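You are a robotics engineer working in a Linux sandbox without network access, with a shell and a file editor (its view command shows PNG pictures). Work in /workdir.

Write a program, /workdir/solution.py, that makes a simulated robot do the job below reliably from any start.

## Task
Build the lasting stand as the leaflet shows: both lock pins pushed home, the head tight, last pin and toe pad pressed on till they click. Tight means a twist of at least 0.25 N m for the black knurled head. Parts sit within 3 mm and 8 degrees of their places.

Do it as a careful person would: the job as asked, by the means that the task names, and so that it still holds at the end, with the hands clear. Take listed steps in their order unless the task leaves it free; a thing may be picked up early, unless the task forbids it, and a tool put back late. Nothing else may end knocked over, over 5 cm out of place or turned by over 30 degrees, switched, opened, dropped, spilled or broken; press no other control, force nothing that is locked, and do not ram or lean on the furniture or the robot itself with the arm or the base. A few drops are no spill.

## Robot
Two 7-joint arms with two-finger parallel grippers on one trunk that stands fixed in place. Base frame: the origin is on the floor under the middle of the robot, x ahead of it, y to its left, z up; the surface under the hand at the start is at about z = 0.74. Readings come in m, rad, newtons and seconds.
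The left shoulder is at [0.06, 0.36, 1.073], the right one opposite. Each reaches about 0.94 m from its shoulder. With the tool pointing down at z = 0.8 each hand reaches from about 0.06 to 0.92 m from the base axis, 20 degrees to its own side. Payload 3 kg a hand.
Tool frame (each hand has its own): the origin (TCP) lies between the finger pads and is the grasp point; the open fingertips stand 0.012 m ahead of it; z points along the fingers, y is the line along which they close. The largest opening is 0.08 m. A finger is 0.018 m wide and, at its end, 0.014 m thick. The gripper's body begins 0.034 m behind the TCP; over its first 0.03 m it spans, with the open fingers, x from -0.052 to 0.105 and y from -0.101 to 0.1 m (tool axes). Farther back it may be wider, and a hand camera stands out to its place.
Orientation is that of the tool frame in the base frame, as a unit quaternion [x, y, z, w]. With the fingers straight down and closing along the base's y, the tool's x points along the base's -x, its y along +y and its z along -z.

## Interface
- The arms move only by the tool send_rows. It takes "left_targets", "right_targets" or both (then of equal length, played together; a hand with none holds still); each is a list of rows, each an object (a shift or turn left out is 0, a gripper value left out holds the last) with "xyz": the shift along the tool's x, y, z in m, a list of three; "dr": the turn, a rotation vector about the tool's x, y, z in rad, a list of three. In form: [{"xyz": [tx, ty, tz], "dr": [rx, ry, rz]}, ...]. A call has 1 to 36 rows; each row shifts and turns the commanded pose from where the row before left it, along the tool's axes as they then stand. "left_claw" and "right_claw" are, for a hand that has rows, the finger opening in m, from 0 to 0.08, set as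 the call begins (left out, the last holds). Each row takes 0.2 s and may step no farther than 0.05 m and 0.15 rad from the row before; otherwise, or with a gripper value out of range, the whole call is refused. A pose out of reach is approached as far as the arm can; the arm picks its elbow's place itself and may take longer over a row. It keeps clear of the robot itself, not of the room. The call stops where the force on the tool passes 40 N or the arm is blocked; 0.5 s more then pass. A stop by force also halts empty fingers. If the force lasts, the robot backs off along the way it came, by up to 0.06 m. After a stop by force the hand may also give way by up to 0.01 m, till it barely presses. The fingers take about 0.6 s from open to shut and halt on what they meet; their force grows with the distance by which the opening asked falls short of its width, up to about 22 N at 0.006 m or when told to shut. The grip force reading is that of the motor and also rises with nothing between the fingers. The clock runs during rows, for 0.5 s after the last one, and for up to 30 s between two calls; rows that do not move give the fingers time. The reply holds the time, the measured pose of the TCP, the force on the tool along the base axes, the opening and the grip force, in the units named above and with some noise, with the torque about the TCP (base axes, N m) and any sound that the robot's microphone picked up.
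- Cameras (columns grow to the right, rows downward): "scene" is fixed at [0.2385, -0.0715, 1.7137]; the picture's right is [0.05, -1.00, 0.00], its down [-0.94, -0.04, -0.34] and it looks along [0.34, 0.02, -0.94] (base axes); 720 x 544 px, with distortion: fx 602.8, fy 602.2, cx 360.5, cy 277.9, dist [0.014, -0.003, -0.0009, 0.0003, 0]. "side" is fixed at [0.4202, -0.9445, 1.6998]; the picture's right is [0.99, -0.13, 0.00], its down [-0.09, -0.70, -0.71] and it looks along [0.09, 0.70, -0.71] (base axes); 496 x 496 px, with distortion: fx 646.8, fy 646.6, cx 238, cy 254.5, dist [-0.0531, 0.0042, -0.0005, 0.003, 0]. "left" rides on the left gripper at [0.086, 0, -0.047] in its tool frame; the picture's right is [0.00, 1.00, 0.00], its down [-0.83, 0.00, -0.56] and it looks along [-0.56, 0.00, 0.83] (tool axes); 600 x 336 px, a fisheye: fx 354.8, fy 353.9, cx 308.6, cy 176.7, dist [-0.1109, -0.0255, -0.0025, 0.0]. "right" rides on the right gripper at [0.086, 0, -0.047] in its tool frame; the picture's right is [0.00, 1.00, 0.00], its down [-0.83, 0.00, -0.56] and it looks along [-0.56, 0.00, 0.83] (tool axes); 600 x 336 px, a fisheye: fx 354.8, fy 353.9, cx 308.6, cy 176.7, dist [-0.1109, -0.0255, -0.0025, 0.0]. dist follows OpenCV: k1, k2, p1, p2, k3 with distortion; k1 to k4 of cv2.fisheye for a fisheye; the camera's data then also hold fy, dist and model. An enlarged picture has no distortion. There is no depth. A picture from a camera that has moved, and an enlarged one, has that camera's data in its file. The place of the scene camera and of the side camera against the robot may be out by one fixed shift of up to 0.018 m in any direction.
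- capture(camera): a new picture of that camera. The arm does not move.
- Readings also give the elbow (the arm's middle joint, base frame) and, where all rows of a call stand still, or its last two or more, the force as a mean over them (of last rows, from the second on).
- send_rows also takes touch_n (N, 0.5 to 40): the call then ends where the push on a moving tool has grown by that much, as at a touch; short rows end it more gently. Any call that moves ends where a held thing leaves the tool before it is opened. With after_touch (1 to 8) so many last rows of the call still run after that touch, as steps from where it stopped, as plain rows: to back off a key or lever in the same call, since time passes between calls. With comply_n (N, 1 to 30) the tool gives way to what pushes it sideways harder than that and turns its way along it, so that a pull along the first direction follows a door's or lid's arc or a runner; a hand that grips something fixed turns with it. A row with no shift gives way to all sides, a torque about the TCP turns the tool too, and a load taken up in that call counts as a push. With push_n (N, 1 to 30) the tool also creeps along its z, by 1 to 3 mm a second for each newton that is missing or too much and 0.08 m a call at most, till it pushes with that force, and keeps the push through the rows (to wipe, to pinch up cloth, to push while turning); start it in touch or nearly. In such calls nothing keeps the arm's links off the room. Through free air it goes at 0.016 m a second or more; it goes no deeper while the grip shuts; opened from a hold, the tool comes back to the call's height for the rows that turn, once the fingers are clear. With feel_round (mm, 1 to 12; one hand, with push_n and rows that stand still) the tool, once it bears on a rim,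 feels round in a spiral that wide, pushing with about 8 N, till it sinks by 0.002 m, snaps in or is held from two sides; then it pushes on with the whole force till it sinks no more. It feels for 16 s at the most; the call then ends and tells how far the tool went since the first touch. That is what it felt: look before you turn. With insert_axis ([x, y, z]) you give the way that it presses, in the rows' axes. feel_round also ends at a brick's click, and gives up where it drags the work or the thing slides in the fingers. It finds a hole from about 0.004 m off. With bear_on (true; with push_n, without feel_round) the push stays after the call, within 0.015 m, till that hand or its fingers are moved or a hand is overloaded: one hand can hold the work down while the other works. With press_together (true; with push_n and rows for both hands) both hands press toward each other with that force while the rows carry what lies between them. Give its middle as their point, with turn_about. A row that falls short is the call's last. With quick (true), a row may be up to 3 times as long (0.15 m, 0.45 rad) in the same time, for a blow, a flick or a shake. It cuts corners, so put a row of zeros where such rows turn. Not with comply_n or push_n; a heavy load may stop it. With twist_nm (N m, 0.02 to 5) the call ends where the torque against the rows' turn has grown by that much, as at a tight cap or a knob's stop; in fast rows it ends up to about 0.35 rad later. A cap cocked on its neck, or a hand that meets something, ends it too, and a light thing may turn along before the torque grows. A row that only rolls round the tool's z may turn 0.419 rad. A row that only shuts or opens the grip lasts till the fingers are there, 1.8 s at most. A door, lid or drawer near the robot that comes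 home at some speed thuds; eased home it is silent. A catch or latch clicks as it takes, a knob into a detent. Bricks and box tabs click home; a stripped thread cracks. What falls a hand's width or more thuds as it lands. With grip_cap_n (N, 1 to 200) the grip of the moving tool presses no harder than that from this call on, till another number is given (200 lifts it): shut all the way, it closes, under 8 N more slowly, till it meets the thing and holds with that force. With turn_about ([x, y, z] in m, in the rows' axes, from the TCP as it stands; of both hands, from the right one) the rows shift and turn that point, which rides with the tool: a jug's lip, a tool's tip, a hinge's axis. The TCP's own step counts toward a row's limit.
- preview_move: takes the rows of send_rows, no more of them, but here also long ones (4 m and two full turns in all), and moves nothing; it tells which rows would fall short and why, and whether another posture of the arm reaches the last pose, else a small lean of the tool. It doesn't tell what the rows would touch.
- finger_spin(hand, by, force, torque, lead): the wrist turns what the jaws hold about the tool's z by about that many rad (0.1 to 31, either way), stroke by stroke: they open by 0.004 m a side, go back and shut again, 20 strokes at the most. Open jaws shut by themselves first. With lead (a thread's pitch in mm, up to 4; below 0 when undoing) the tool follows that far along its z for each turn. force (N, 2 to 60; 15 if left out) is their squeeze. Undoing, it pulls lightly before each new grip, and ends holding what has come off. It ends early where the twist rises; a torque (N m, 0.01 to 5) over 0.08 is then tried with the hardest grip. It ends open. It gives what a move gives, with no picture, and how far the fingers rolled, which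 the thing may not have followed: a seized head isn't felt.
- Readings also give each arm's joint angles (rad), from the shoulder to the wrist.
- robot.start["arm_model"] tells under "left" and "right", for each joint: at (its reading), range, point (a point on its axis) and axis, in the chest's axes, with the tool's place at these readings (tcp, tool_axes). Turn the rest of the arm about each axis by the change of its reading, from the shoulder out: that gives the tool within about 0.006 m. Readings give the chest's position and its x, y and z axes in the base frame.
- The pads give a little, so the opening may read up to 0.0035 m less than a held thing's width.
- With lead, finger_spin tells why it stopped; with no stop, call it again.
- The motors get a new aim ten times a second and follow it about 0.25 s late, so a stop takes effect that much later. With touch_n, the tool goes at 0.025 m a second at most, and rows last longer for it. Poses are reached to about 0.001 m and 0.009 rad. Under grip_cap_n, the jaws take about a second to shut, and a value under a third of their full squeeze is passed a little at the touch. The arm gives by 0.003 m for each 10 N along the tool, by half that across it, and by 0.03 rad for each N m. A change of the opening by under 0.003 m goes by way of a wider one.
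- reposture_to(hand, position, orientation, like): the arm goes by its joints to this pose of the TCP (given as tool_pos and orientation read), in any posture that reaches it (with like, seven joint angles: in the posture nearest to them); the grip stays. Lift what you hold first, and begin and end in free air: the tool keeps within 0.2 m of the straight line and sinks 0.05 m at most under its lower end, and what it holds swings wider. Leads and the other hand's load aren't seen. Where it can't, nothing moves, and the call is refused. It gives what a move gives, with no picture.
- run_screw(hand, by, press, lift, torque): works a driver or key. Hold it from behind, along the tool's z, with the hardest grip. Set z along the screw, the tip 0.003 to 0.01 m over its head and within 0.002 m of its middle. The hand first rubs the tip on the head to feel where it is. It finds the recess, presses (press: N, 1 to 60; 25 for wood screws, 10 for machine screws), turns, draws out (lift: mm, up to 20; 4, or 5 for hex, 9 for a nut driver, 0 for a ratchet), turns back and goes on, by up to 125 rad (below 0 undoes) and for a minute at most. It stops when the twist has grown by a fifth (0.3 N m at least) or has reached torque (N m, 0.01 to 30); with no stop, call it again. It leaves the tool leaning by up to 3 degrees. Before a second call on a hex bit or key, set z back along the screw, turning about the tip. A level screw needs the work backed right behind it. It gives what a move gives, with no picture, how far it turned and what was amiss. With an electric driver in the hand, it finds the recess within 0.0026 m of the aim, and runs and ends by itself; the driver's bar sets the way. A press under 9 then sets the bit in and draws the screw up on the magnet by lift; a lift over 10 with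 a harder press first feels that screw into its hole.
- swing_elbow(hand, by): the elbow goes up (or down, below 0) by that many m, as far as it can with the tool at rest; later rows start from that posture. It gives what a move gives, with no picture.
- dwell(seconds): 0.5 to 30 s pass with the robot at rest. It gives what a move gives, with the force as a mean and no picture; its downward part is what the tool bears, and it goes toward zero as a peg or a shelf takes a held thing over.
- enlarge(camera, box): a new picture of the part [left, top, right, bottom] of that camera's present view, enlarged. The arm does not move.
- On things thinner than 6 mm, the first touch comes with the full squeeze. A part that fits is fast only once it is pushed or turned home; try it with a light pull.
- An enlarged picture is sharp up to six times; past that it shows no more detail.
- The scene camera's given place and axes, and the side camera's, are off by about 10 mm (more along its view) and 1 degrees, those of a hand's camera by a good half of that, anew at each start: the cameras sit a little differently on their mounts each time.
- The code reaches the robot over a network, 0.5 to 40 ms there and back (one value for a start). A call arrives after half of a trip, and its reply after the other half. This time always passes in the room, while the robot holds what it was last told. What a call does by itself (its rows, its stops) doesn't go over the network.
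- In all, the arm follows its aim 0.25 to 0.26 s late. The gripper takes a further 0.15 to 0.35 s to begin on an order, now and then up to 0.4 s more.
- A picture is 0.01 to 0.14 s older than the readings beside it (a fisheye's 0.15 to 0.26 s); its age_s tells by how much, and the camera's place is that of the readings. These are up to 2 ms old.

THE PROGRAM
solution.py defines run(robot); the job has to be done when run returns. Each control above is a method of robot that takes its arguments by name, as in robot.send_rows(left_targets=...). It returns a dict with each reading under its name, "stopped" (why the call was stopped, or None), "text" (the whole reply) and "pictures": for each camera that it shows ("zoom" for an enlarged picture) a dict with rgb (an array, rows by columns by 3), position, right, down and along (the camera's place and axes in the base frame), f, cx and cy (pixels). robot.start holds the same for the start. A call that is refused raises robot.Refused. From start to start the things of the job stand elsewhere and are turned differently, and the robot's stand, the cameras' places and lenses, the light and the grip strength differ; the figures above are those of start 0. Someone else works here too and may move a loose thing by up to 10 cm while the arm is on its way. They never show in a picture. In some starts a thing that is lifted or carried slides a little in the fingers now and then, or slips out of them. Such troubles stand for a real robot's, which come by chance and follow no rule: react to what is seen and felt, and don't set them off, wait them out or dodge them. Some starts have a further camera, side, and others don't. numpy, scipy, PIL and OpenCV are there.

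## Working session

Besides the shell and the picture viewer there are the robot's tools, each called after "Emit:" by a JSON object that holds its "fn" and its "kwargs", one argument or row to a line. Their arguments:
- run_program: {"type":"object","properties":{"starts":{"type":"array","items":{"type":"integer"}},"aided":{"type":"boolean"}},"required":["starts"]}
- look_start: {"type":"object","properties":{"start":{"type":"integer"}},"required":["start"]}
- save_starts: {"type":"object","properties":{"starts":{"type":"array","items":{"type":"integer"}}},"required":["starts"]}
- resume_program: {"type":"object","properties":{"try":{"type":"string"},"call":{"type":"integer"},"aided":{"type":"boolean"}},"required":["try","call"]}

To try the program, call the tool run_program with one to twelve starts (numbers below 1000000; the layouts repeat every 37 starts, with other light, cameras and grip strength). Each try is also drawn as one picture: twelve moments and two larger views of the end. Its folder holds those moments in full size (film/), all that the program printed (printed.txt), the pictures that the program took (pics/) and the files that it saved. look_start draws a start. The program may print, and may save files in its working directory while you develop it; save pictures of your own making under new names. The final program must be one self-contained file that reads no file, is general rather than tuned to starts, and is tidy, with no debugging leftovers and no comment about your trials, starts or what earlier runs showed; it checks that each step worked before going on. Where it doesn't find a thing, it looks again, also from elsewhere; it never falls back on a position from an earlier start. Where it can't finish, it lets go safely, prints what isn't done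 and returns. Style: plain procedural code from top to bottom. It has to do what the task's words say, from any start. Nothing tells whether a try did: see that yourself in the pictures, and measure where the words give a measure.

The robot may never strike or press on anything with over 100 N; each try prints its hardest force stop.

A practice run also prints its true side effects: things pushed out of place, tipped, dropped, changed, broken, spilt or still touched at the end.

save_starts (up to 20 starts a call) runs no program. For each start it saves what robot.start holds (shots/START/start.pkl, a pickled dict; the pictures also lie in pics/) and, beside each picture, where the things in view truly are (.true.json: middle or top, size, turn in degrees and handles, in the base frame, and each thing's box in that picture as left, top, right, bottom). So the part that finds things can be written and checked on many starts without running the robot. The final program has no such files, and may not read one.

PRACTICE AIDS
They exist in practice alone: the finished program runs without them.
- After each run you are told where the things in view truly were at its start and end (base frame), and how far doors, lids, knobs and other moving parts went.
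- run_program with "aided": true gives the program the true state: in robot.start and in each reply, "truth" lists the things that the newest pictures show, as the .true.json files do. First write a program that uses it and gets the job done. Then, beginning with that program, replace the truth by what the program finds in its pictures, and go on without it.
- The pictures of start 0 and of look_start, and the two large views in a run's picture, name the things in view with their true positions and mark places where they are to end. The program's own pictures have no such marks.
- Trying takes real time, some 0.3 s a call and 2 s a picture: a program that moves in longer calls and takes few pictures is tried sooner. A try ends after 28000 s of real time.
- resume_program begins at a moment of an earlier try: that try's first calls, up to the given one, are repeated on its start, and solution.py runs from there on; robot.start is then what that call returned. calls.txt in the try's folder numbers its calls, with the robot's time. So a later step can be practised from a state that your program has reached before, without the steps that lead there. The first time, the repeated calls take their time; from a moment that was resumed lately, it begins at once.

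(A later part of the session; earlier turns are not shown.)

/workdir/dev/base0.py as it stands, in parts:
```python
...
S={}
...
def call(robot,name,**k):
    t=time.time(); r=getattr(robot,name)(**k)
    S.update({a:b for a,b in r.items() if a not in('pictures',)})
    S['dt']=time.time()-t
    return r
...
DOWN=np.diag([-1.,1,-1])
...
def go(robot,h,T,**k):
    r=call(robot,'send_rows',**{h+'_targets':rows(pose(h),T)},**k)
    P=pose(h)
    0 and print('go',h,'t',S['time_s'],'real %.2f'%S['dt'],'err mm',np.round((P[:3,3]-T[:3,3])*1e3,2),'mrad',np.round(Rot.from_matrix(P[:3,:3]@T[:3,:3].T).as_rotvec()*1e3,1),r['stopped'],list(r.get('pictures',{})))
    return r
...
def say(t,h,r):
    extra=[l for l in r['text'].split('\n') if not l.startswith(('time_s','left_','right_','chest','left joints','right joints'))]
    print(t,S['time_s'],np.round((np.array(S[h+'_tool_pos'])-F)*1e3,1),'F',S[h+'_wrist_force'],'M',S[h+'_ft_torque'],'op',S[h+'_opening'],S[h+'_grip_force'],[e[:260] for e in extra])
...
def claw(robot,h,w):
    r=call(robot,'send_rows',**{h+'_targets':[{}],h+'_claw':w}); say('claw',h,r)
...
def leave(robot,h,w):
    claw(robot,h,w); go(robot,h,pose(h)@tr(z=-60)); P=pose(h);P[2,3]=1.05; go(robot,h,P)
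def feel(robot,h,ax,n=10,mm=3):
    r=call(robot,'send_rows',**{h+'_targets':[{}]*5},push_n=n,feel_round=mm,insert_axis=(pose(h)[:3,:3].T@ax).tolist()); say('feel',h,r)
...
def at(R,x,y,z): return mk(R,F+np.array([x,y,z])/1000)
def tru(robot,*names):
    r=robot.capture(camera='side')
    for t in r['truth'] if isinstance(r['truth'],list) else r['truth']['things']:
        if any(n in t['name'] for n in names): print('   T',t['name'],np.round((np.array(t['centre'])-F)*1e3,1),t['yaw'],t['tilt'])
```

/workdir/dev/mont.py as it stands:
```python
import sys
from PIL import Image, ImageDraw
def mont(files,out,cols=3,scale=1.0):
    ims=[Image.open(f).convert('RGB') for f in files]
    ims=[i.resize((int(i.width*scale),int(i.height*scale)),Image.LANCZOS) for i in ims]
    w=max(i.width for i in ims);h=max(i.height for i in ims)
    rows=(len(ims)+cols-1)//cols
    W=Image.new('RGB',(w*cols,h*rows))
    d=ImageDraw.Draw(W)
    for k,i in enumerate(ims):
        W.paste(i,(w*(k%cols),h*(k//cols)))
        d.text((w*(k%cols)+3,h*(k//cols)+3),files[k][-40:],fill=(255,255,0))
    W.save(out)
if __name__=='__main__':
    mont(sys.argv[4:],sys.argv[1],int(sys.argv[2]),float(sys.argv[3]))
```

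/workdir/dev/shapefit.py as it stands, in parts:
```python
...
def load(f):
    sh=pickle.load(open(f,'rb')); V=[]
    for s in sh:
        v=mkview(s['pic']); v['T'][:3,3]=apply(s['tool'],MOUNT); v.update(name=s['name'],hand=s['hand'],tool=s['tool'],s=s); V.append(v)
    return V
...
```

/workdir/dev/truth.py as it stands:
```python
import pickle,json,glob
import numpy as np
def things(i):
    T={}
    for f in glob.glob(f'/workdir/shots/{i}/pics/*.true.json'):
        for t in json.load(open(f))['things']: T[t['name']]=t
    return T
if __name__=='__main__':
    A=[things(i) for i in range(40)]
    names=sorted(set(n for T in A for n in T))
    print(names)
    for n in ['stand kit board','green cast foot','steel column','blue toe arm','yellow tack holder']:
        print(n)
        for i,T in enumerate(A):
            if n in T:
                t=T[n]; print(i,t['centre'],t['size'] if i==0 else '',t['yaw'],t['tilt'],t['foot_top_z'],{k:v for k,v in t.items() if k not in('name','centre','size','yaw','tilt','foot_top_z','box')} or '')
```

View /tmp/m.png

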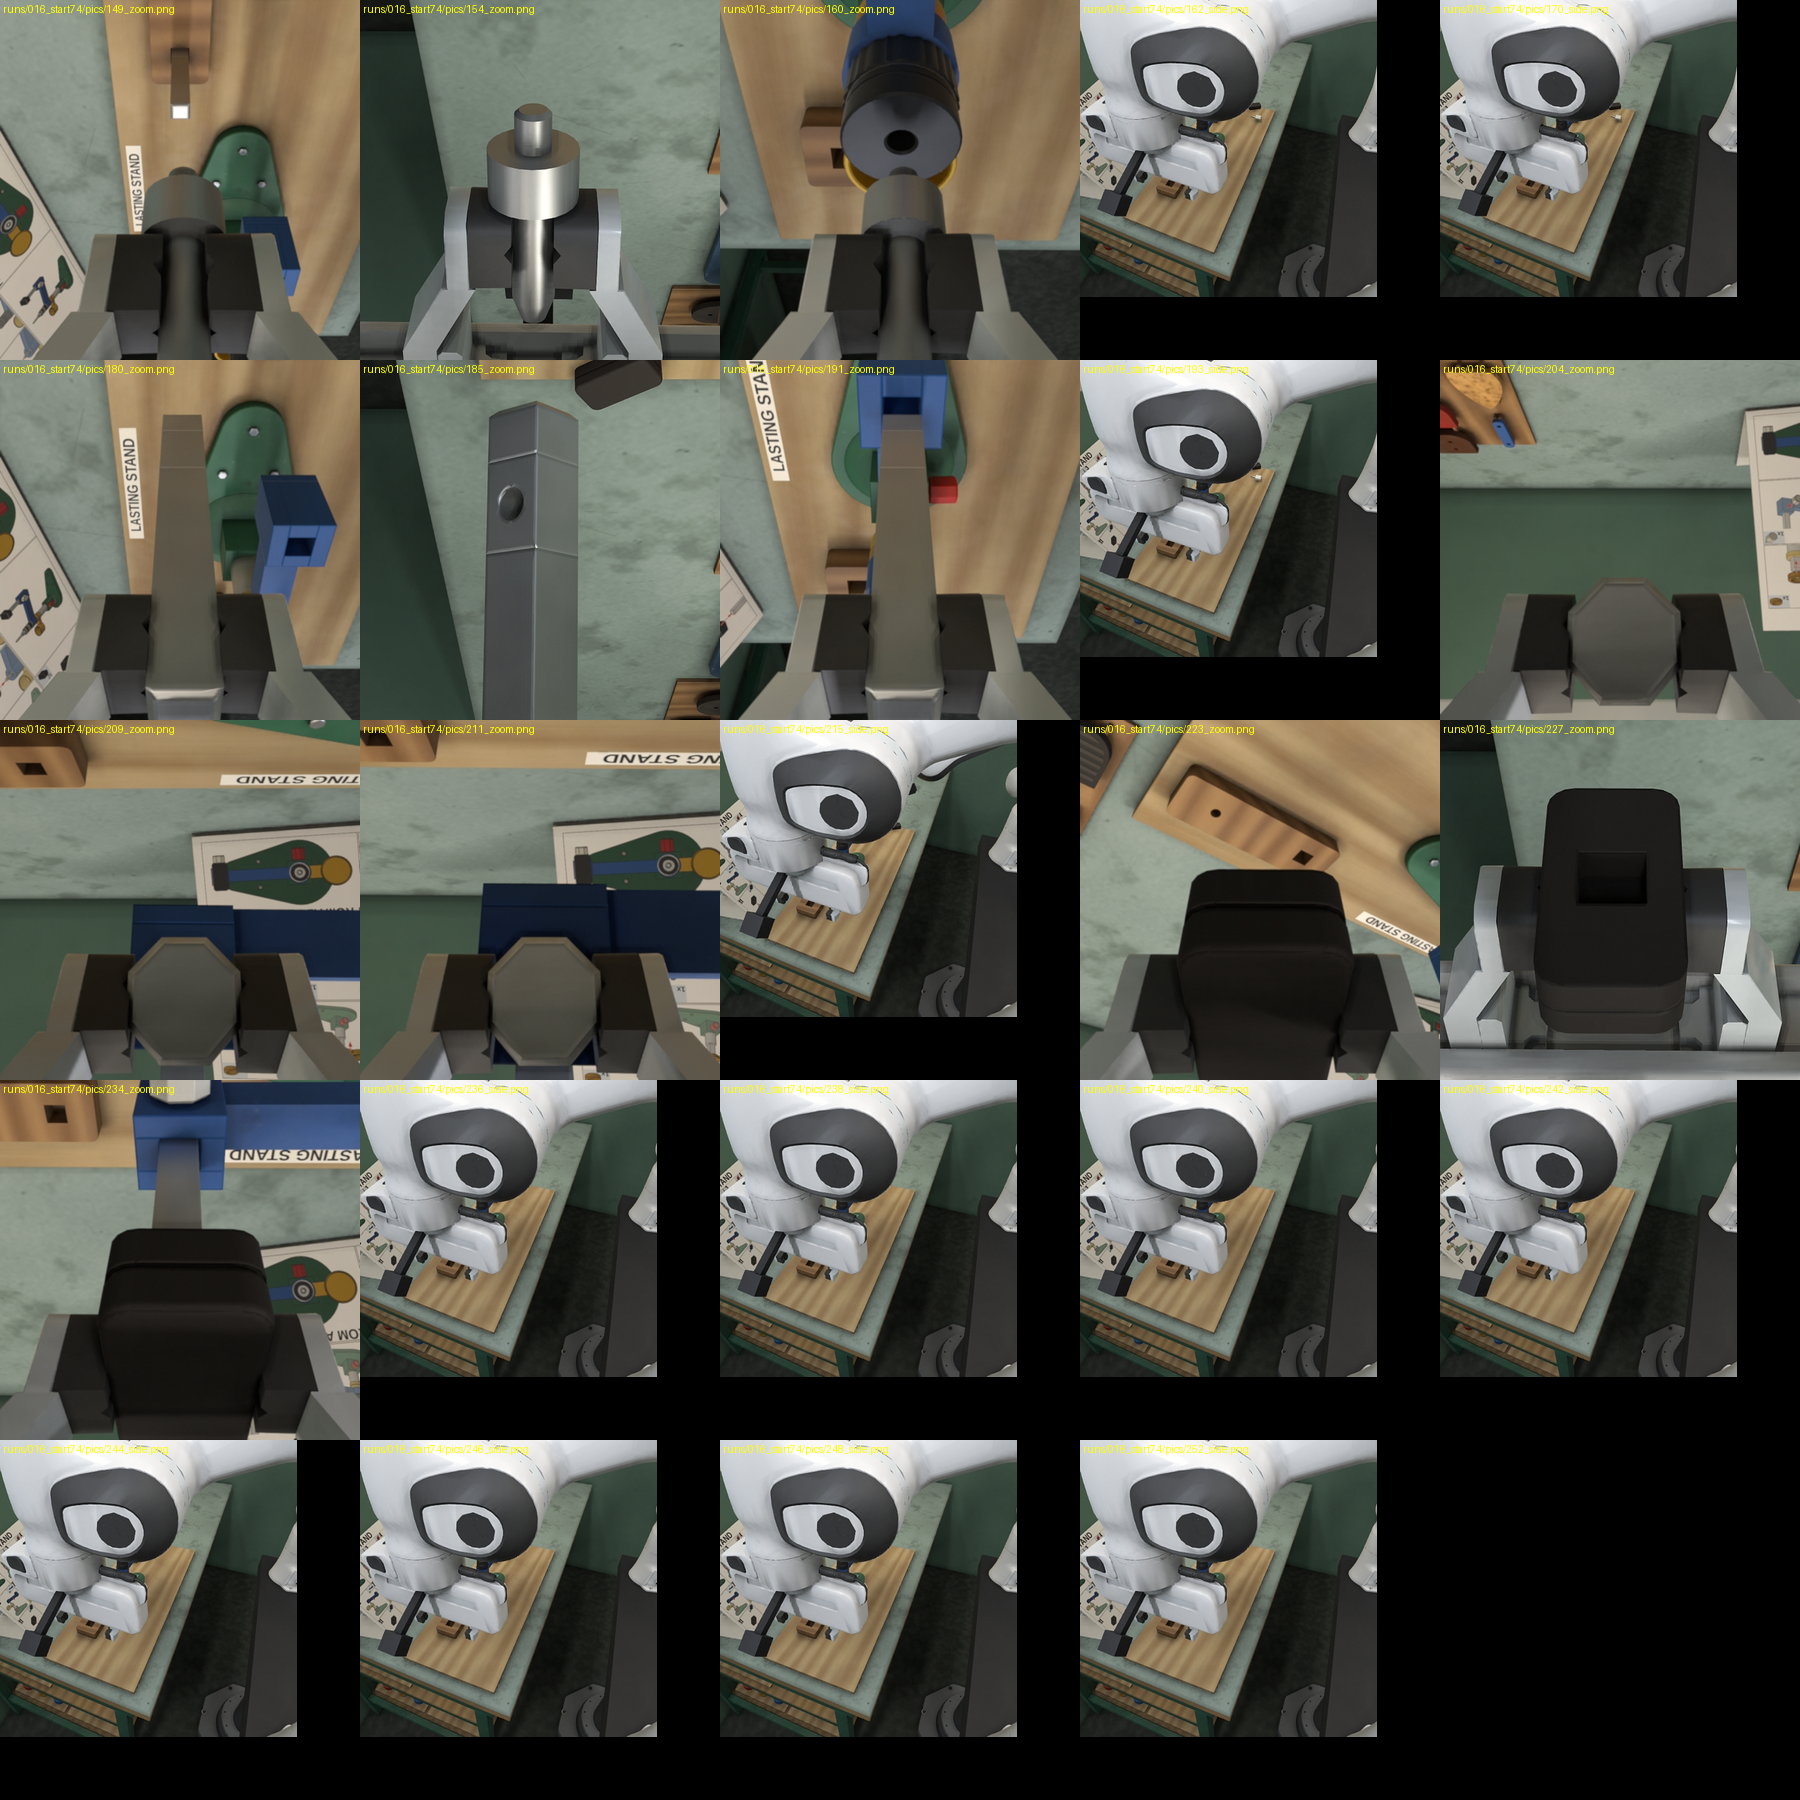

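```bash
cd /workdir && sed -n 23,52p runs/016_start74/printed.txt | cut -c1-200; sed -n 190,200p runs/016_start74/calls.txt; cp dev/base0.py solution.py && cat >> solution.py <<'EOF'
def run(robot):
    S.update(robot.start); D=[0,0,-1]
    h='right'
    tru(robot,'pad','post')
    go(robot,h,at(DOWN,0,-150,243)); r=go(robot,h,at(DOWN,0,-150,238),touch_n=3);say('t',h,r)
    feel(robot,h,D,8,4); tru(robot,'pad','post')
    for n in (10,15,20,25,30):
        r=call(robot,'send_rows',right_targets=[{}]*6,push_n=n); say('press%d'%n,h,r); tru(robot,'pad','post')
        if 'heard' in r['text']: break
    leave(robot,h,.05); tru(robot,'pad','cast')
EOF
```

```text
touch 450.7 [   0.3 -149.7  214.8] F [0.1, -0.3, 1.2] M [-0.06, -0.01, -0.03] op 0.0136 37.3 ['stops so far: 1, the hardest at 42 N']
   T square toe post [   0. -150.  176.] -90.0 0
   T green cast foot [  0. -43.  31.] -90.0 0
   T left-foot cork filler [ 189. -471.    3.] 0.0 0
claw 451.8 [   0.3 -149.8  213.9] F [0.1, -0.2, 0.7] M [-0.01, -0.03, 0.0] op 0.0297 0.1 ['stops so far: 1, the hardest at 42 N']
at white 463.9 [-121.  -304.8   16.8] F [0.7, 0.2, -0.9] M [-0.02, -0.02, 0.01] op 0.0398 0.1 ['stops so far: 1, the hardest at 42 N']
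claw 465.2 [-120.8 -304.7   15.7] F [-0.5, 1.5, -0.5] M [0.0, 0.01, 0.01] op 0.0214 37.3 ['stops so far: 1, the hardest at 42 N']
lifted 470.6 [-121.4 -305.4  276. ] F [-0.3, -0.3, -1.1] M [0.02, 0.0, 0.03] op 0.0214 36.9 ['stops so far: 1, the hardest at 42 N']
goal [ -33. -150.  157.]
over 476.0 [ -63.7 -149.7  156.3] F [0.6, 0.1, -0.2] M [0.03, -0.02, 0.01] op 0.0214 36.5 ['stops so far: 1, the hardest at 42 N']
touch 477.9 [ -30.7 -149.9  156.7] F [0.1, 0.7, -1.9] M [-0.02, 0.06, 0.01] op 0.0214 37.0 ['stops so far: 1, the hardest at 42 N']
claw 479.0 [ -30.7 -150.   156.7] F [0.9, 0.0, -0.6] M [-0.02, 0.01, -0.01] op 0.0404 0.0 ['stops so far: 1, the hardest at 42 N']
   T square toe post [   3. -150.  177.] -89.0 0
   T white lock pin [ -16. -150.  150.] -89.0 94
   T green cast foot [  0. -43.  31.] -90.0 0
at pad 488.4 [ -74.4 -390.6   15.1] F [-0.8, 0.2, 0.0] M [0.01, 0.02, -0.02] op 0.0502 0.1 ['stops so far: 1, the hardest at 42 N']
claw 490.0 [ -74.4 -390.7   15. ] F [-0.6, 0.4, -0.6] M [0.0, 0.02, -0.02] op 0.029 36.6 ['stops so far: 1, the hardest at 42 N']
lifted 495.2 [ -75.3 -391.   276.5] F [-0.5, -0.4, -0.3] M [0.0, 0.02, -0.01] op 0.029 36.9 ['stops so far: 1, the hardest at 42 N']
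goal [   0. -150.  230.]
over 516.0 [  -1.1 -148.8  250.2] F [-0.3, -0.1, -1.0] M [0.0, -0.02, -0.02] op 0.029 36.3 ['stops so far: 1, the hardest at 42 N']
touch 517.5 [   0.2 -149.3  237.5] F [-0.4, -0.4, -0.1] M [0.01, -0.04, -0.02] op 0.029 36.3 ['stops so far: 1, the hardest at 42 N', "stopped in row 2 (right hand): the force on the tool changed by a
   T rubber toe pad [  -1. -149.  231.] 90.0 0
press10 518.6 [   0.5 -149.5  236.7] F [0.3, -0.6, 2.2] M [0.03, 0.04, 0.03] op 0.029 36.9 ['stops so far: 1, the hardest at 42 N', "stopped in row 2 (right hand): the force on the tool changed by as 
   T rubber toe pad [   0. -149.  231.] 90.0 0
   T green cast foot [  0. -43.  31.] -90.0 0
   T left-foot cork filler [ 189. -471.    3.] 0.0 0
press15 519.8 [  -0.1 -150.1  236.4] F [0.2, -1.0, 2.8] M [-0.06, 0.0, -0.03] op 0.029 37.2 ['stops so far: 1, the hardest at 42 N', "stopped in row 2 (right hand): the force on the tool changed by as
   T rubber toe pad [  -1. -150.  231.] 90.0 0
   T green cast foot [  0. -43.  31.] -90.0 0
   T left-foot cork filler [ 189. -471.    3.] 0.0 0
190 504.3 s enlarge
191 508.1 s send_rows
192 513.2 s send_rows
193 514.1 s send_rows
194 515.1 s dwell
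195 516.0 s send_rows
196 516.0 s enlarge
197 517.5 s send_rows
198 517.5 s capture
199 518.6 s send_rows
200 518.7 s capture
```

Emit:
{"fn": "resume_program", "kwargs": {
  "try": "016_start74",
  "call": 195,
  "aided": true
}}

```text
start 74: the program ran to its end; ended at 548 s after 19 calls; force stops 1, the hardest at 42 N; side effects: none; picture: runs/017_start74/film.png
truly, at the start (base frame, m): steel column middle [0.467, 0.146, 0.823], turned 48.0 degrees; red lock pin middle [0.525, -0.22, 0.765], turned -90.0 degrees; yellow tack holder middle [0.601, 0.175, 0.765], turned 82.0 degrees; brass height ring middle [0.472, 0.282, 0.76], turned -149.0 degrees; blue toe arm middle [0.474, -0.007, 0.775], turned -74.0 degrees; square toe post middle [0.69, -0.23, 0.801], turned -90.0 degrees; white lock pin middle [0.52, -0.29, 0.765], turned -90.0 degrees; black knurled head middle [0.628, -0.218, 0.77], turned -131.0 degrees; steel last pin middle [0.69, -0.33, 0.792], turned -90.0 degrees; rubber toe pad middle [0.55, -0.376, 0.763], turned 124.0 degrees; green cast foot middle [0.625, -0.029, 0.785], turned -90.0 degrees; stand kit board middle [0.605, -0.03, 0.759], turned -90.0 degrees; black heel top piece middle [0.708, -0.457, 0.759], turned 0.0 degrees; stand leaflet middle [0.938, 0.101, 0.873], turned -79.0 degrees
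truly, at the end (base frame, m): steel column middle [0.626, 0.014, 0.846], turned 90.0 degrees; red lock pin middle [0.606, 0.016, 0.799], turned -91.0 degrees; yellow tack holder middle [0.627, 0.051, 0.868], turned -91.0 degrees; brass height ring middle [0.627, 0.014, 0.872], turned -151.0 degrees; blue toe arm middle [0.627, -0.06, 0.898], turned -91.0 degrees; square toe post middle [0.627, -0.138, 0.928], turned -91.0 degrees; white lock pin middle [0.606, -0.137, 0.902], turned -91.0 degrees; black knurled head middle [0.627, 0.013, 0.916], turned 32.0 degrees; steel last pin middle [0.627, 0.012, 0.95], turned -90.0 degrees; rubber toe pad middle [0.627, -0.139, 0.977], turned 90.0 degrees; green cast foot middle [0.625, -0.028, 0.785], turned -90.0 degrees; stand kit board middle [0.605, -0.03, 0.759], turned -90.0 degrees; black heel top piece middle [0.708, -0.457, 0.759], turned 0.0 degrees; stand leaflet middle [0.938, 0.101, 0.873], turned -79.0 degrees
   T square toe post [   3. -151.  176.] -89.0 0
   T rubber toe pad [  -2. -149.  244.] 90.0 0
t 517.9 [  -0.6 -150.5  238.8] F [0.4, -0.1, 0.3] M [0.01, -0.05, 0.01] op 0.029 36.2 ['stops so far: 1, the hardest at 42 N']
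feel 534.8 [   1.9 -154.8  228.8] F [-1.0, 2.4, 0.6] M [0.09, 0.01, 0.02] op 0.0289 36.6 ['the right tool went since the first touch: [0.0021, -0.0043, -0.009]', 'heard: snap', 'stops so far: 1, the hardest at 42 N', 'stopped in row 5 (right hand): it sank and bears again, or is held from two sides; the commanded pose is now the measured one']
   T square toe post [   1. -153.  174.] -91.0 2
   T rubber toe pad [   1. -155.  223.] 90.0 1
press10 536.5 [   2.5 -154.5  228.4] F [-2.5, 0.4, 8.9] M [0.12, 0.19, -0.01] op 0.0289 36.1 ['stops so far: 1, the hardest at 42 N']
   T square toe post [   1. -153.  174.] -91.0 2
   T rubber toe pad [   2. -155.  222.] 90.0 1
press15 538.3 [   2.6 -154.1  228.2] F [-2.6, -1.2, 14.9] M [0.08, 0.21, 0.03] op 0.0289 36.2 ['stops so far: 1, the hardest at 42 N']
   T square toe post [   1. -153.  174.] -91.0 1
   T rubber toe pad [   2. -154.  222.] 90.0 1
press20 540.0 [   2.6 -154.3  228. ] F [-2.5, -1.0, 19.3] M [0.05, 0.29, 0.04] op 0.0289 36.7 ['stops so far: 1, the hardest at 42 N']
   T square toe post [   2. -153.  173.] -91.0 1
   T rubber toe pad [   2. -154.  222.] 90.0 1
press25 541.8 [   3.4 -154.3  227.7] F [-3.0, -1.2, 22.8] M [0.09, 0.29, 0.05] op 0.0289 36.7 ['stops so far: 1, the hardest at 42 N']
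   T square toe post [   2. -153.  173.] -91.0 1
   T rubber toe pad [   2. -154.  222.] 90.0 1
press30 543.5 [   3.8 -154.4  227.3] F [-3.8, -0.5, 31.3] M [0.08, 0.28, 0.02] op 0.029 36.3 ['stops so far: 1, the hardest at 42 N']
   T square toe post [   2. -153.  173.] -91.0 1
   T rubber toe pad [   3. -154.  222.] 90.0 1
claw 545.6 [   3.5 -154.2  228.4] F [-0.6, -0.4, 0.0] M [0.0, -0.03, -0.06] op 0.0495 0.0 ['stops so far: 1, the hardest at 42 N']
   T rubber toe pad [   2. -154.  223.] 90.0 1
   T green cast foot [  0. -43.  31.] -90.0 0
```

```bash
cd /workdir && cp dev/base0.py solution.py && cat >> solution.py <<'EOF'
def run(robot):
    S.update(robot.start); D=[0,0,-1]
    h='right'
    claw(robot,h,0)
    for i in range(12):
        r=call(robot,'send_rows',right_targets=[dict(dr=[0,0,.012])]*2+[{}]*2); print(S[h+'_ft_torque'],[l for l in r['text'].split('\n') if 'heard' in l]); 
        if i%3==2: tru(robot,'head','cast')
EOF
python3 - <<'EOF'
import sys; sys.path.insert(0,'/workdir/dev')
from truth import *
for n in ['stand kit board','stand leaflet','black heel top piece']:
    print(n,[ (things(i)[n]['centre'],things(i)[n]['size'],things(i)[n]['yaw']) for i in range(0,40,8) if n in things(i)])
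print(set(things(i)['stand kit board']['centre'][2] for i in range(40)))
print(sorted(set(n for i in range(40) for n in things(i))))
s=pickle.load(open('/workdir/shots/0/start.pkl','rb')); print(s['arm_model']); print({k:v for k,v in s['pictures']['left'].items() if k!='rgb'});print({k:v for k,v in s['pictures']['scene'].items() if k!='rgb'})
print([pickle.load(open(f'/workdir/shots/{i}/start.pkl','rb'))['chest position'] for i in range(0,40,5)])
EOF
```

```text
stand kit board [([0.605, -0.03, 0.759], [0.72, 0.3, 0.039], -90.0), ([0.605, 0.07, 0.759], [0.72, 0.3, 0.039], -90.0), ([0.555, -0.03, 0.759], [0.72, 0.3, 0.039], -90.0), ([0.605, 0.02, 0.759], [0.72, 0.3, 0.039], -90.0), ([0.705, 0.07, 0.759], [0.72, 0.3, 0.039], -90.0)]
stand leaflet [([0.938, 0.101, 0.873], [0.42, 0.193, 0.265], -79.0), ([0.895, 0.202, 0.873], [0.42, 0.193, 0.265], -94.0)]
black heel top piece [([0.708, -0.457, 0.759], [0.055, 0.05, 0.01], 0.0), ([0.707, -0.357, 0.759], [0.055, 0.05, 0.01], 0.0), ([0.657, -0.457, 0.759], [0.055, 0.05, 0.01], 0.0), ([0.708, -0.407, 0.759], [0.055, 0.05, 0.01], 0.0), ([0.807, -0.357, 0.759], [0.055, 0.05, 0.01], 0.0)]Traceback (most recent call last):
  File "<stdin>", line 5, in <module>
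  File "<stdin>", line 5, in <genexpr>
KeyError: 'stand kit board'
```

Emit:
{"fn": "resume_program", "kwargs": {
  "try": "015_start74",
  "call": 107,
  "aided": true
}}

```text
start 74: the program ran to its end; ended at 390 s after 17 calls; force stops 0; side effects: jack head is still touched; picture: runs/018_start74/film.png
truly, at the start (base frame, m): steel column middle [0.467, 0.146, 0.823], turned 48.0 degrees; red lock pin middle [0.525, -0.22, 0.765], turned -90.0 degrees; yellow tack holder middle [0.601, 0.175, 0.765], turned 82.0 degrees; brass height ring middle [0.472, 0.282, 0.76], turned -149.0 degrees; blue toe arm middle [0.474, -0.007, 0.775], turned -74.0 degrees; square toe post middle [0.69, -0.23, 0.801], turned -90.0 degrees; white lock pin middle [0.52, -0.29, 0.765], turned -90.0 degrees; black knurled head middle [0.628, -0.218, 0.77], turned -131.0 degrees; steel last pin middle [0.69, -0.33, 0.792], turned -90.0 degrees; rubber toe pad middle [0.55, -0.376, 0.763], turned 124.0 degrees; green cast foot middle [0.625, -0.029, 0.785], turned -90.0 degrees; stand kit board middle [0.605, -0.03, 0.759], turned -90.0 degrees; black heel top piece middle [0.708, -0.457, 0.759], turned 0.0 degrees; stand leaflet middle [0.938, 0.101, 0.873], turned -79.0 degrees
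truly, at the end (base frame, m): steel column middle [0.626, 0.015, 0.845], turned 88.0 degrees; red lock pin middle [0.606, 0.016, 0.799], turned -91.0 degrees; yellow tack holder middle [0.628, 0.052, 0.867], turned -93.0 degrees; brass height ring middle [0.626, 0.015, 0.872], turned -153.0 degrees; blue toe arm middle [0.622, -0.058, 0.899], turned -93.0 degrees; square toe post middle [0.69, -0.23, 0.801], turned -90.0 degrees; white lock pin middle [0.52, -0.29, 0.765], turned -90.0 degrees; black knurled head middle [0.626, 0.015, 0.916], turned 25.0 degrees; steel last pin middle [0.69, -0.33, 0.792], turned -90.0 degrees; rubber toe pad middle [0.55, -0.376, 0.763], turned 124.0 degrees; green cast foot middle [0.625, -0.029, 0.785], turned -90.0 degrees; stand kit board middle [0.605, -0.03, 0.759], turned -90.0 degrees; stand leaflet middle [0.938, 0.101, 0.873], turned -79.0 degrees
claw 373.9 [  0.4   0.  176.4] F [0.7, 0.0, -0.1] M [0.0, -0.02, 0.02] op 0.0356 37.5 []
[0.01, -0.01, -0.02] []
[-0.01, 0.03, 0.15] []
[-0.11, -0.04, 0.42] []
   T black knurled head [  0.   0. 162.] 30.0 0
   T green cast foot [  0. -44.  31.] -90.0 0
[0.02, -0.04, 0.54] []
[0.03, -0.02, 0.57] []
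[0.0, -0.03, 0.62] []
   T black knurled head [  0.   0. 162.] 26.0 0
   T green cast foot [  0. -44.  31.] -90.0 0
[-0.19, -0.2, 0.59] []
[-0.18, -0.21, 0.48] []
[-0.19, -0.15, 0.66] []
   T black knurled head [  1.   0. 162.] 25.0 0
   T green cast foot [  0. -44.  31.] -90.0 0
[-0.22, -0.21, 0.41] []
[-0.22, -0.18, 0.41] []
[-0.05, -0.03, 0.37] []
   T black knurled head [  1.   0. 162.] 25.0 0
   T green cast foot [  0. -44.  31.] -90.0 0
```

```bash
cd /workdir && python3 - <<'EOF'
import sys; sys.path.insert(0,'/workdir/dev')
from truth import *
print(set(things(i)['green cast foot']['centre'][2] for i in range(40) if 'green cast foot' in things(i)))
print(sorted(set(n for i in range(40) for n in things(i))))
s=pickle.load(open('/workdir/shots/0/start.pkl','rb')); print(s['arm_model']); print({k:v for k,v in s['pictures']['left'].items() if k!='rgb'});print({k:v for k,v in s['pictures']['scene'].items() if k!='rgb'})
for i in range(0,40,1):
    s=pickle.load(open(f'/workdir/shots/{i}/start.pkl','rb')); p=s['pictures']['scene']; print(i,s['chest position'],p['position'],np.round(p['along'],2),p['f'],p['rgb'].shape[:2],p['dist'][:2])
for i in range(40):
    T=things(i)
    for n,t in T.items():
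        if 'board' in n and 'stand' not in n or 'tray' in n: print(i,n,np.array(t['centre'])-T['green cast foot']['centre']-[0,.044,0],t['size'],t['yaw'])
EOF
```

```text
{0.785}
['black heel top piece', 'black knurled head', 'blue toe arm', 'brass height ring', 'cream heel lift', 'green cast foot', 'left-foot cork filler', 'left-foot parts board', 'orange heel lift', 'red lock pin', 'rubber toe pad', 'square toe post', 'stand kit board', 'stand leaflet', 'steel column', 'steel last pin', 'white lock pin', 'yellow tack holder']
{'left': {'at': [0.26634, 0.02321, 0.11484, 2.18271, -0.00332, 0.93585, 0.38362], 'range': [[-2.86234, 2.86234], [-1.72788, 1.72788], [-2.86234, 2.86234], [0.10472, 3.03687], [-2.86234, 2.86234], [-0.57596, 3.12414], [-3.64774, 2.07694]], 'point': [[0.06, 0.36, 0.0], [0.06, 0.36, 0.0], [0.0671, 0.3581, 0.3159], [0.1436, 0.3274, 0.314], [0.4759, 0.1937, 0.1527], [0.4759, 0.1937, 0.1527], [0.5575, 0.1608, 0.0457]], 'axis': [[0.0, 0.0, -1.0], [0.2632, 0.9647, 0.0], [-0.0223, 0.0061, -0.9997], [0.3721, 0.9282, -0.0027], [-0.7468, 0.301, 0.5931], [0.3739, 0.9275, 0.0], [-0.0001, 0.0, 1.0]], 'slides': [False, False, False, False, False, False, False], 'tcp': [0.5575, 0.1608, -0.0543], 'tool_axes': [[-1.0, -0.0004, -0.0001], [-0.0004, 1.0, 0.0], [0.0001, 0.0, -1.0]]}, 'right': {'at': [0.08378, -0.08482, 0.03997, 2.16281, 0.00384, 1.0636, 0.1213], 'range': [[-2.86234, 2.86234], [-1.72788, 1.72788], [-2.86234, 2.86234], [0.10472, 3.03687], [-2.86234, 2.86234], [-0.57596, 3.12414], [-3.64774, 2.07694]], 'point': [[0.06, -0.36, 0.0], [0.06, -0.36, 0.0], [0.0333, -0.3622, 0.3149], [0.1149, -0.3521, 0.3218], [0.4878, -0.3062, 0.2075], [0.4878, -0.3062, 0.2075], [0.5752, -0.2955, 0.1005]], 'axis': [[0.0, 0.0, 1.0], [-0.0836, 0.9965, 0.0], [-0.0845, -0.0071, 0.9964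], [-0.1232, 0.9924, -0.0034], [0.8677, 0.1061, -0.4857], [-0.1214, 0.9926, 0.0], [0.0001, 0.0, -1.0]], 'slides': [False, False, False, False, False, False, False], 'tcp': [0.5752, -0.2955, 0.0005], 'tool_axes': [[-1.0, -0.0003, -0.0001], [-0.0003, 1.0, 0.0], [0.0001, 0.0, -1.0]]}}
{'position': array([0.472 , 0.1612, 1.0666]), 'right': array([-1.5e-03,  1.0e+00, -1.0e-04]), 'down': array([0.8268, 0.0014, 0.5626]), 'along': array([ 5.626e-01,  8.000e-04, -8.268e-01]), 'f': 354.8, 'cx': 308.6, 'cy': 176.7, 'fy': 353.9, 'dist': array([-0.1109, -0.0255, -0.0025,  0.    ]), 'model': 'fisheye', 'age_s': 0.192}
{'position': array([ 0.2385, -0.0715,  1.7137]), 'right': array([ 0.0473, -0.9989,  0.    ]), 'down': array([-0.94  , -0.0445, -0.3383]), 'along': array([ 0.3379,  0.016 , -0.941 ]), 'f': 602.8, 'cx': 360.5, 'cy': 277.9, 'fy': 602.2, 'dist': array([ 0.014 , -0.003 , -0.0009,  0.0003,  0.    ]), 'model': 'radial', 'age_s': 0.101}
0 [-0.0001, 0.0, 1.0729] [ 0.2385 -0.0715  1.7137] [ 0.34  0.02 -0.94] 602.8 (544, 720) [ 0.014 -0.003]
1 [-0.0, -0.0, 1.0732] [0.324  0.1397 1.7578] [ 0.21 -0.09 -0.97] 673.9 (544, 720) [ 0.014 -0.003]
2 [0.0002, 0.0, 1.0732] [ 0.7168 -0.1607  1.7911] [-0.12  0.18 -0.98] 543.3 (544, 720) [ 0.014 -0.003]
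3 [0.0001, -0.0, 1.073] [ 0.717  -0.1596  1.707 ] [-0.22  0.22 -0.95] 515.1 (544, 720) [ 0.014 -0.003]
4 [-0.0001, -0.0, 1.073] [0.3196 0.3881 2.1361] [ 0.22 -0.22 -0.95] 737.4 (544, 720) [ 0.014 -0.003]
5 [-0.0001, -0.0001, 1.0729] [0.6366 0.1094 1.7813] [-0.11 -0.21 -0.97] 491.6 (544, 720) [ 0.014 -0.003]
6 [-0.0001, 0.0001, 1.073] [0.4091 0.2394 1.813 ] [ 0.24 -0.1  -0.97] 702.5 (544, 720) [ 0.014 -0.003]
7 [-0.0, -0.0, 1.0731] [0.4529 0.2136 1.7993] [ 0.22 -0.2  -0.96] 634.0 (544, 720) [ 0.014 -0.003]
8 [-0.0, 0.0, 1.0729] [0.3692 0.0535 1.7543] [ 0.15  0.08 -0.99] 490.6 (544, 720) [ 0.014 -0.003]
9 [0.0, 0.0001, 1.0732] [0.6866 0.2089 1.7657] [-0.14 -0.22 -0.97] 490.6 (544, 720) [ 0.014 -0.003]
10 [0.0001, -0.0002, 1.073] [0.4976 0.084  1.7954] [ 0.12 -0.01 -0.99] 582.2 (544, 720) [ 0.014 -0.003]
11 [-0.0001, 0.0, 1.0731] [0.8661 0.3462 1.7407] [-0.15 -0.34 -0.93] 494.8 (544, 720) [ 0.014 -0.003]
12 [0.0001, -0.0002, 1.073] [0.7666 0.2015 1.758 ] [-0.28 -0.07 -0.96] 552.7 (544, 720) [ 0.014 -0.003]
13 [0.0001, 0.0001, 1.073] [0.4437 0.1087 1.7799] [ 0.09 -0.04 -1.  ] 561.6 (544, 720) [ 0.014 -0.003]
14 [0.0001, -0.0, 1.0729] [ 0.6051 -0.0268  2.1761] [-0.03  0.1  -0.99] 709.0 (544, 720) [ 0.014 -0.003]
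15 [0.0001, -0.0, 1.073] [ 0.7335 -0.0419  1.7916] [-0.16  0.22 -0.96] 556.4 (544, 720) [ 0.014 -0.003]
16 [-0.0001, 0.0, 1.0729] [ 0.2709 -0.0465  1.7603] [ 0.22  0.09 -0.97] 522.3 (544, 720) [ 0.014 -0.003]
17 [0.0001, 0.0001, 1.0729] [0.4377 0.2007 1.8003] [ 0.16 -0.07 -0.98] 683.9 (544, 720) [ 0.014 -0.003]
18 [-0.0001, -0.0001, 1.073] [ 0.548  -0.1738  1.8458] [ 0.07  0.18 -0.98] 556.5 (544, 720) [ 0.014 -0.003]
19 [0.0, 0.0, 1.0728] [0.2106 0.2665 2.0699] [ 0.25 -0.25 -0.94] 737.4 (544, 720) [ 0.014 -0.003]
20 [0.0, -0.0, 1.0731] [ 0.6719 -0.1986  2.0738] [-0.09  0.27 -0.96] 737.4 (544, 720) [ 0.014 -0.003]
21 [-0.0, -0.0001, 1.073] [ 0.6651 -0.108   1.7558] [-0.07  0.29 -0.96] 539.4 (544, 720) [ 0.014 -0.003]
22 [-0.0001, 0.0001, 1.073] [0.4022 0.1986 1.7209] [ 0.25 -0.17 -0.95] 547.0 (544, 720) [ 0.014 -0.003]
23 [0.0002, -0.0001, 1.073] [0.4251 0.1553 1.7689] [ 0.14 -0.16 -0.98] 610.6 (544, 720) [ 0.014 -0.003]
24 [-0.0, 0.0, 1.0731] [ 0.7223 -0.0449  1.7459] [-0.15  0.14 -0.98] 515.3 (544, 720) [ 0.014 -0.003]
25 [0.0001, -0.0, 1.073] [0.8596 0.1726 1.7334] [-0.26 -0.11 -0.96] 530.0 (544, 720) [ 0.014 -0.003]
26 [-0.0001, 0.0001, 1.0731] [0.7791 0.2234 2.0991] [-0.12 -0.09 -0.99] 737.4 (544, 720) [ 0.014 -0.003]
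27 [0.0001, -0.0001, 1.0731] [ 0.2857 -0.3832  2.0708] [ 0.25  0.28 -0.93] 735.5 (544, 720) [ 0.014 -0.003]
28 [0.0, -0.0002, 1.0729] [ 0.4444 -0.2724  1.7691] [ 0.18  0.3  -0.94] 593.2 (544, 720) [ 0.014 -0.003]
29 [-0.0001, 0.0001, 1.0731] [ 0.4432 -0.0658  1.7593] [ 0.28  0.12 -0.95] 630.5 (544, 720) [ 0.014 -0.003]
30 [-0.0, 0.0002, 1.0732] [0.408  0.0439 1.7809] [ 0.15 -0.09 -0.98] 590.9 (544, 720) [ 0.014 -0.003]
31 [-0.0001, -0.0, 1.0729] [0.6002 0.1474 1.7806] [-0.12 -0.06 -0.99] 518.1 (544, 720) [ 0.014 -0.003]
32 [0.0, 0.0, 1.073] [0.4566 0.0531 1.746 ] [ 0.2   0.03 -0.98] 566.6 (544, 720) [ 0.014 -0.003]
33 [-0.0, 0.0001, 1.0729] [0.2174 0.2498 2.0889] [ 0.21 -0.21 -0.95] 737.4 (544, 720) [ 0.014 -0.003]
34 [0.0, 0.0002, 1.073] [0.54   0.1325 1.8224] [ 0.14 -0.01 -0.99] 634.2 (544, 720) [ 0.014 -0.003]
35 [0.0, -0.0001, 1.0731] [0.3264 0.4121 2.1058] [ 0.16 -0.16 -0.97] 712.7 (544, 720) [ 0.014 -0.003]
36 [-0.0, -0.0002, 1.0731] [0.866  0.0518 1.7516] [-0.36 -0.07 -0.93] 611.9 (544, 720) [ 0.014 -0.003]
37 [0.0002, -0.0, 1.0729] [ 0.4145 -0.0359  1.762 ] [ 0.11 -0.03 -0.99] 502.4 (544, 720) [ 0.014 -0.003]
38 [-0.0001, 0.0002, 1.0729] [0.723  0.3298 1.7272] [-0.15 -0.28 -0.95] 488.1 (544, 720) [ 0.014 -0.003]
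39 [-0.0, -0.0, 1.0731] [ 0.2441 -0.1187  2.1042] [ 0.29  0.1  -0.95] 737.4 (544, 720) [ 0.014 -0.003]
14 left-foot parts board [ 0.2   -0.571 -0.038] [0.267, 0.316, 0.014] -90.0Traceback (most recent call last):
  File "<stdin>", line 11, in <module>
KeyError: 'green cast foot'
```

```bash
cd /workdir && cat dev/f1.py | head -30; python3 dev/mont.py /tmp/m.png 4 0.9 shots/{3,9,16,21,27,30,34,35}/pics/000_side.png
```

```text
from shapefit import *
V=load('geo0.pkl')
def foot(w=46,wi=23,z0=22,hz=46,hr=4.5,R=62,r=30,L=120,t=12,R2=49,b1=60,b2=26,b3=125,bz=15,br=4):
    return model([[square(w,z0),square(w,62)],[circle(R,0),circle(r,0,(0,-L)),circle(R,t),circle(r,t,(0,-L))]],[(square(wi,62),Z),(along_x(circle(hr,-w/2,(0,hz))),-X),(circle(R2,12),Z)],1.37)
E={'left':np.array([-.0006,-.0017,-.008,.0099,.0096,.0103,0,0,0]),'right':np.array([-3.66, -2.15, -5, -2.72,  5.29, -5.09,0,0,0])*1e-3}
par=dict(w=46,wi=23,z0=22,hz=46,hr=4.5,t=11.5,R2=50)
par,T,ims=shapefit(foot,par,pose([.625,.015,.754]),V[:11]+V[30:37]+[V[k] for k in(21,26,28,29,63)],E,True,sig=(5,3,3,2,2,1.5,1,1,1),freeze=2)
print({k:v*1e3 for k,v in E.items()})
pickle.dump(E,open('E0.pkl','wb'))
```

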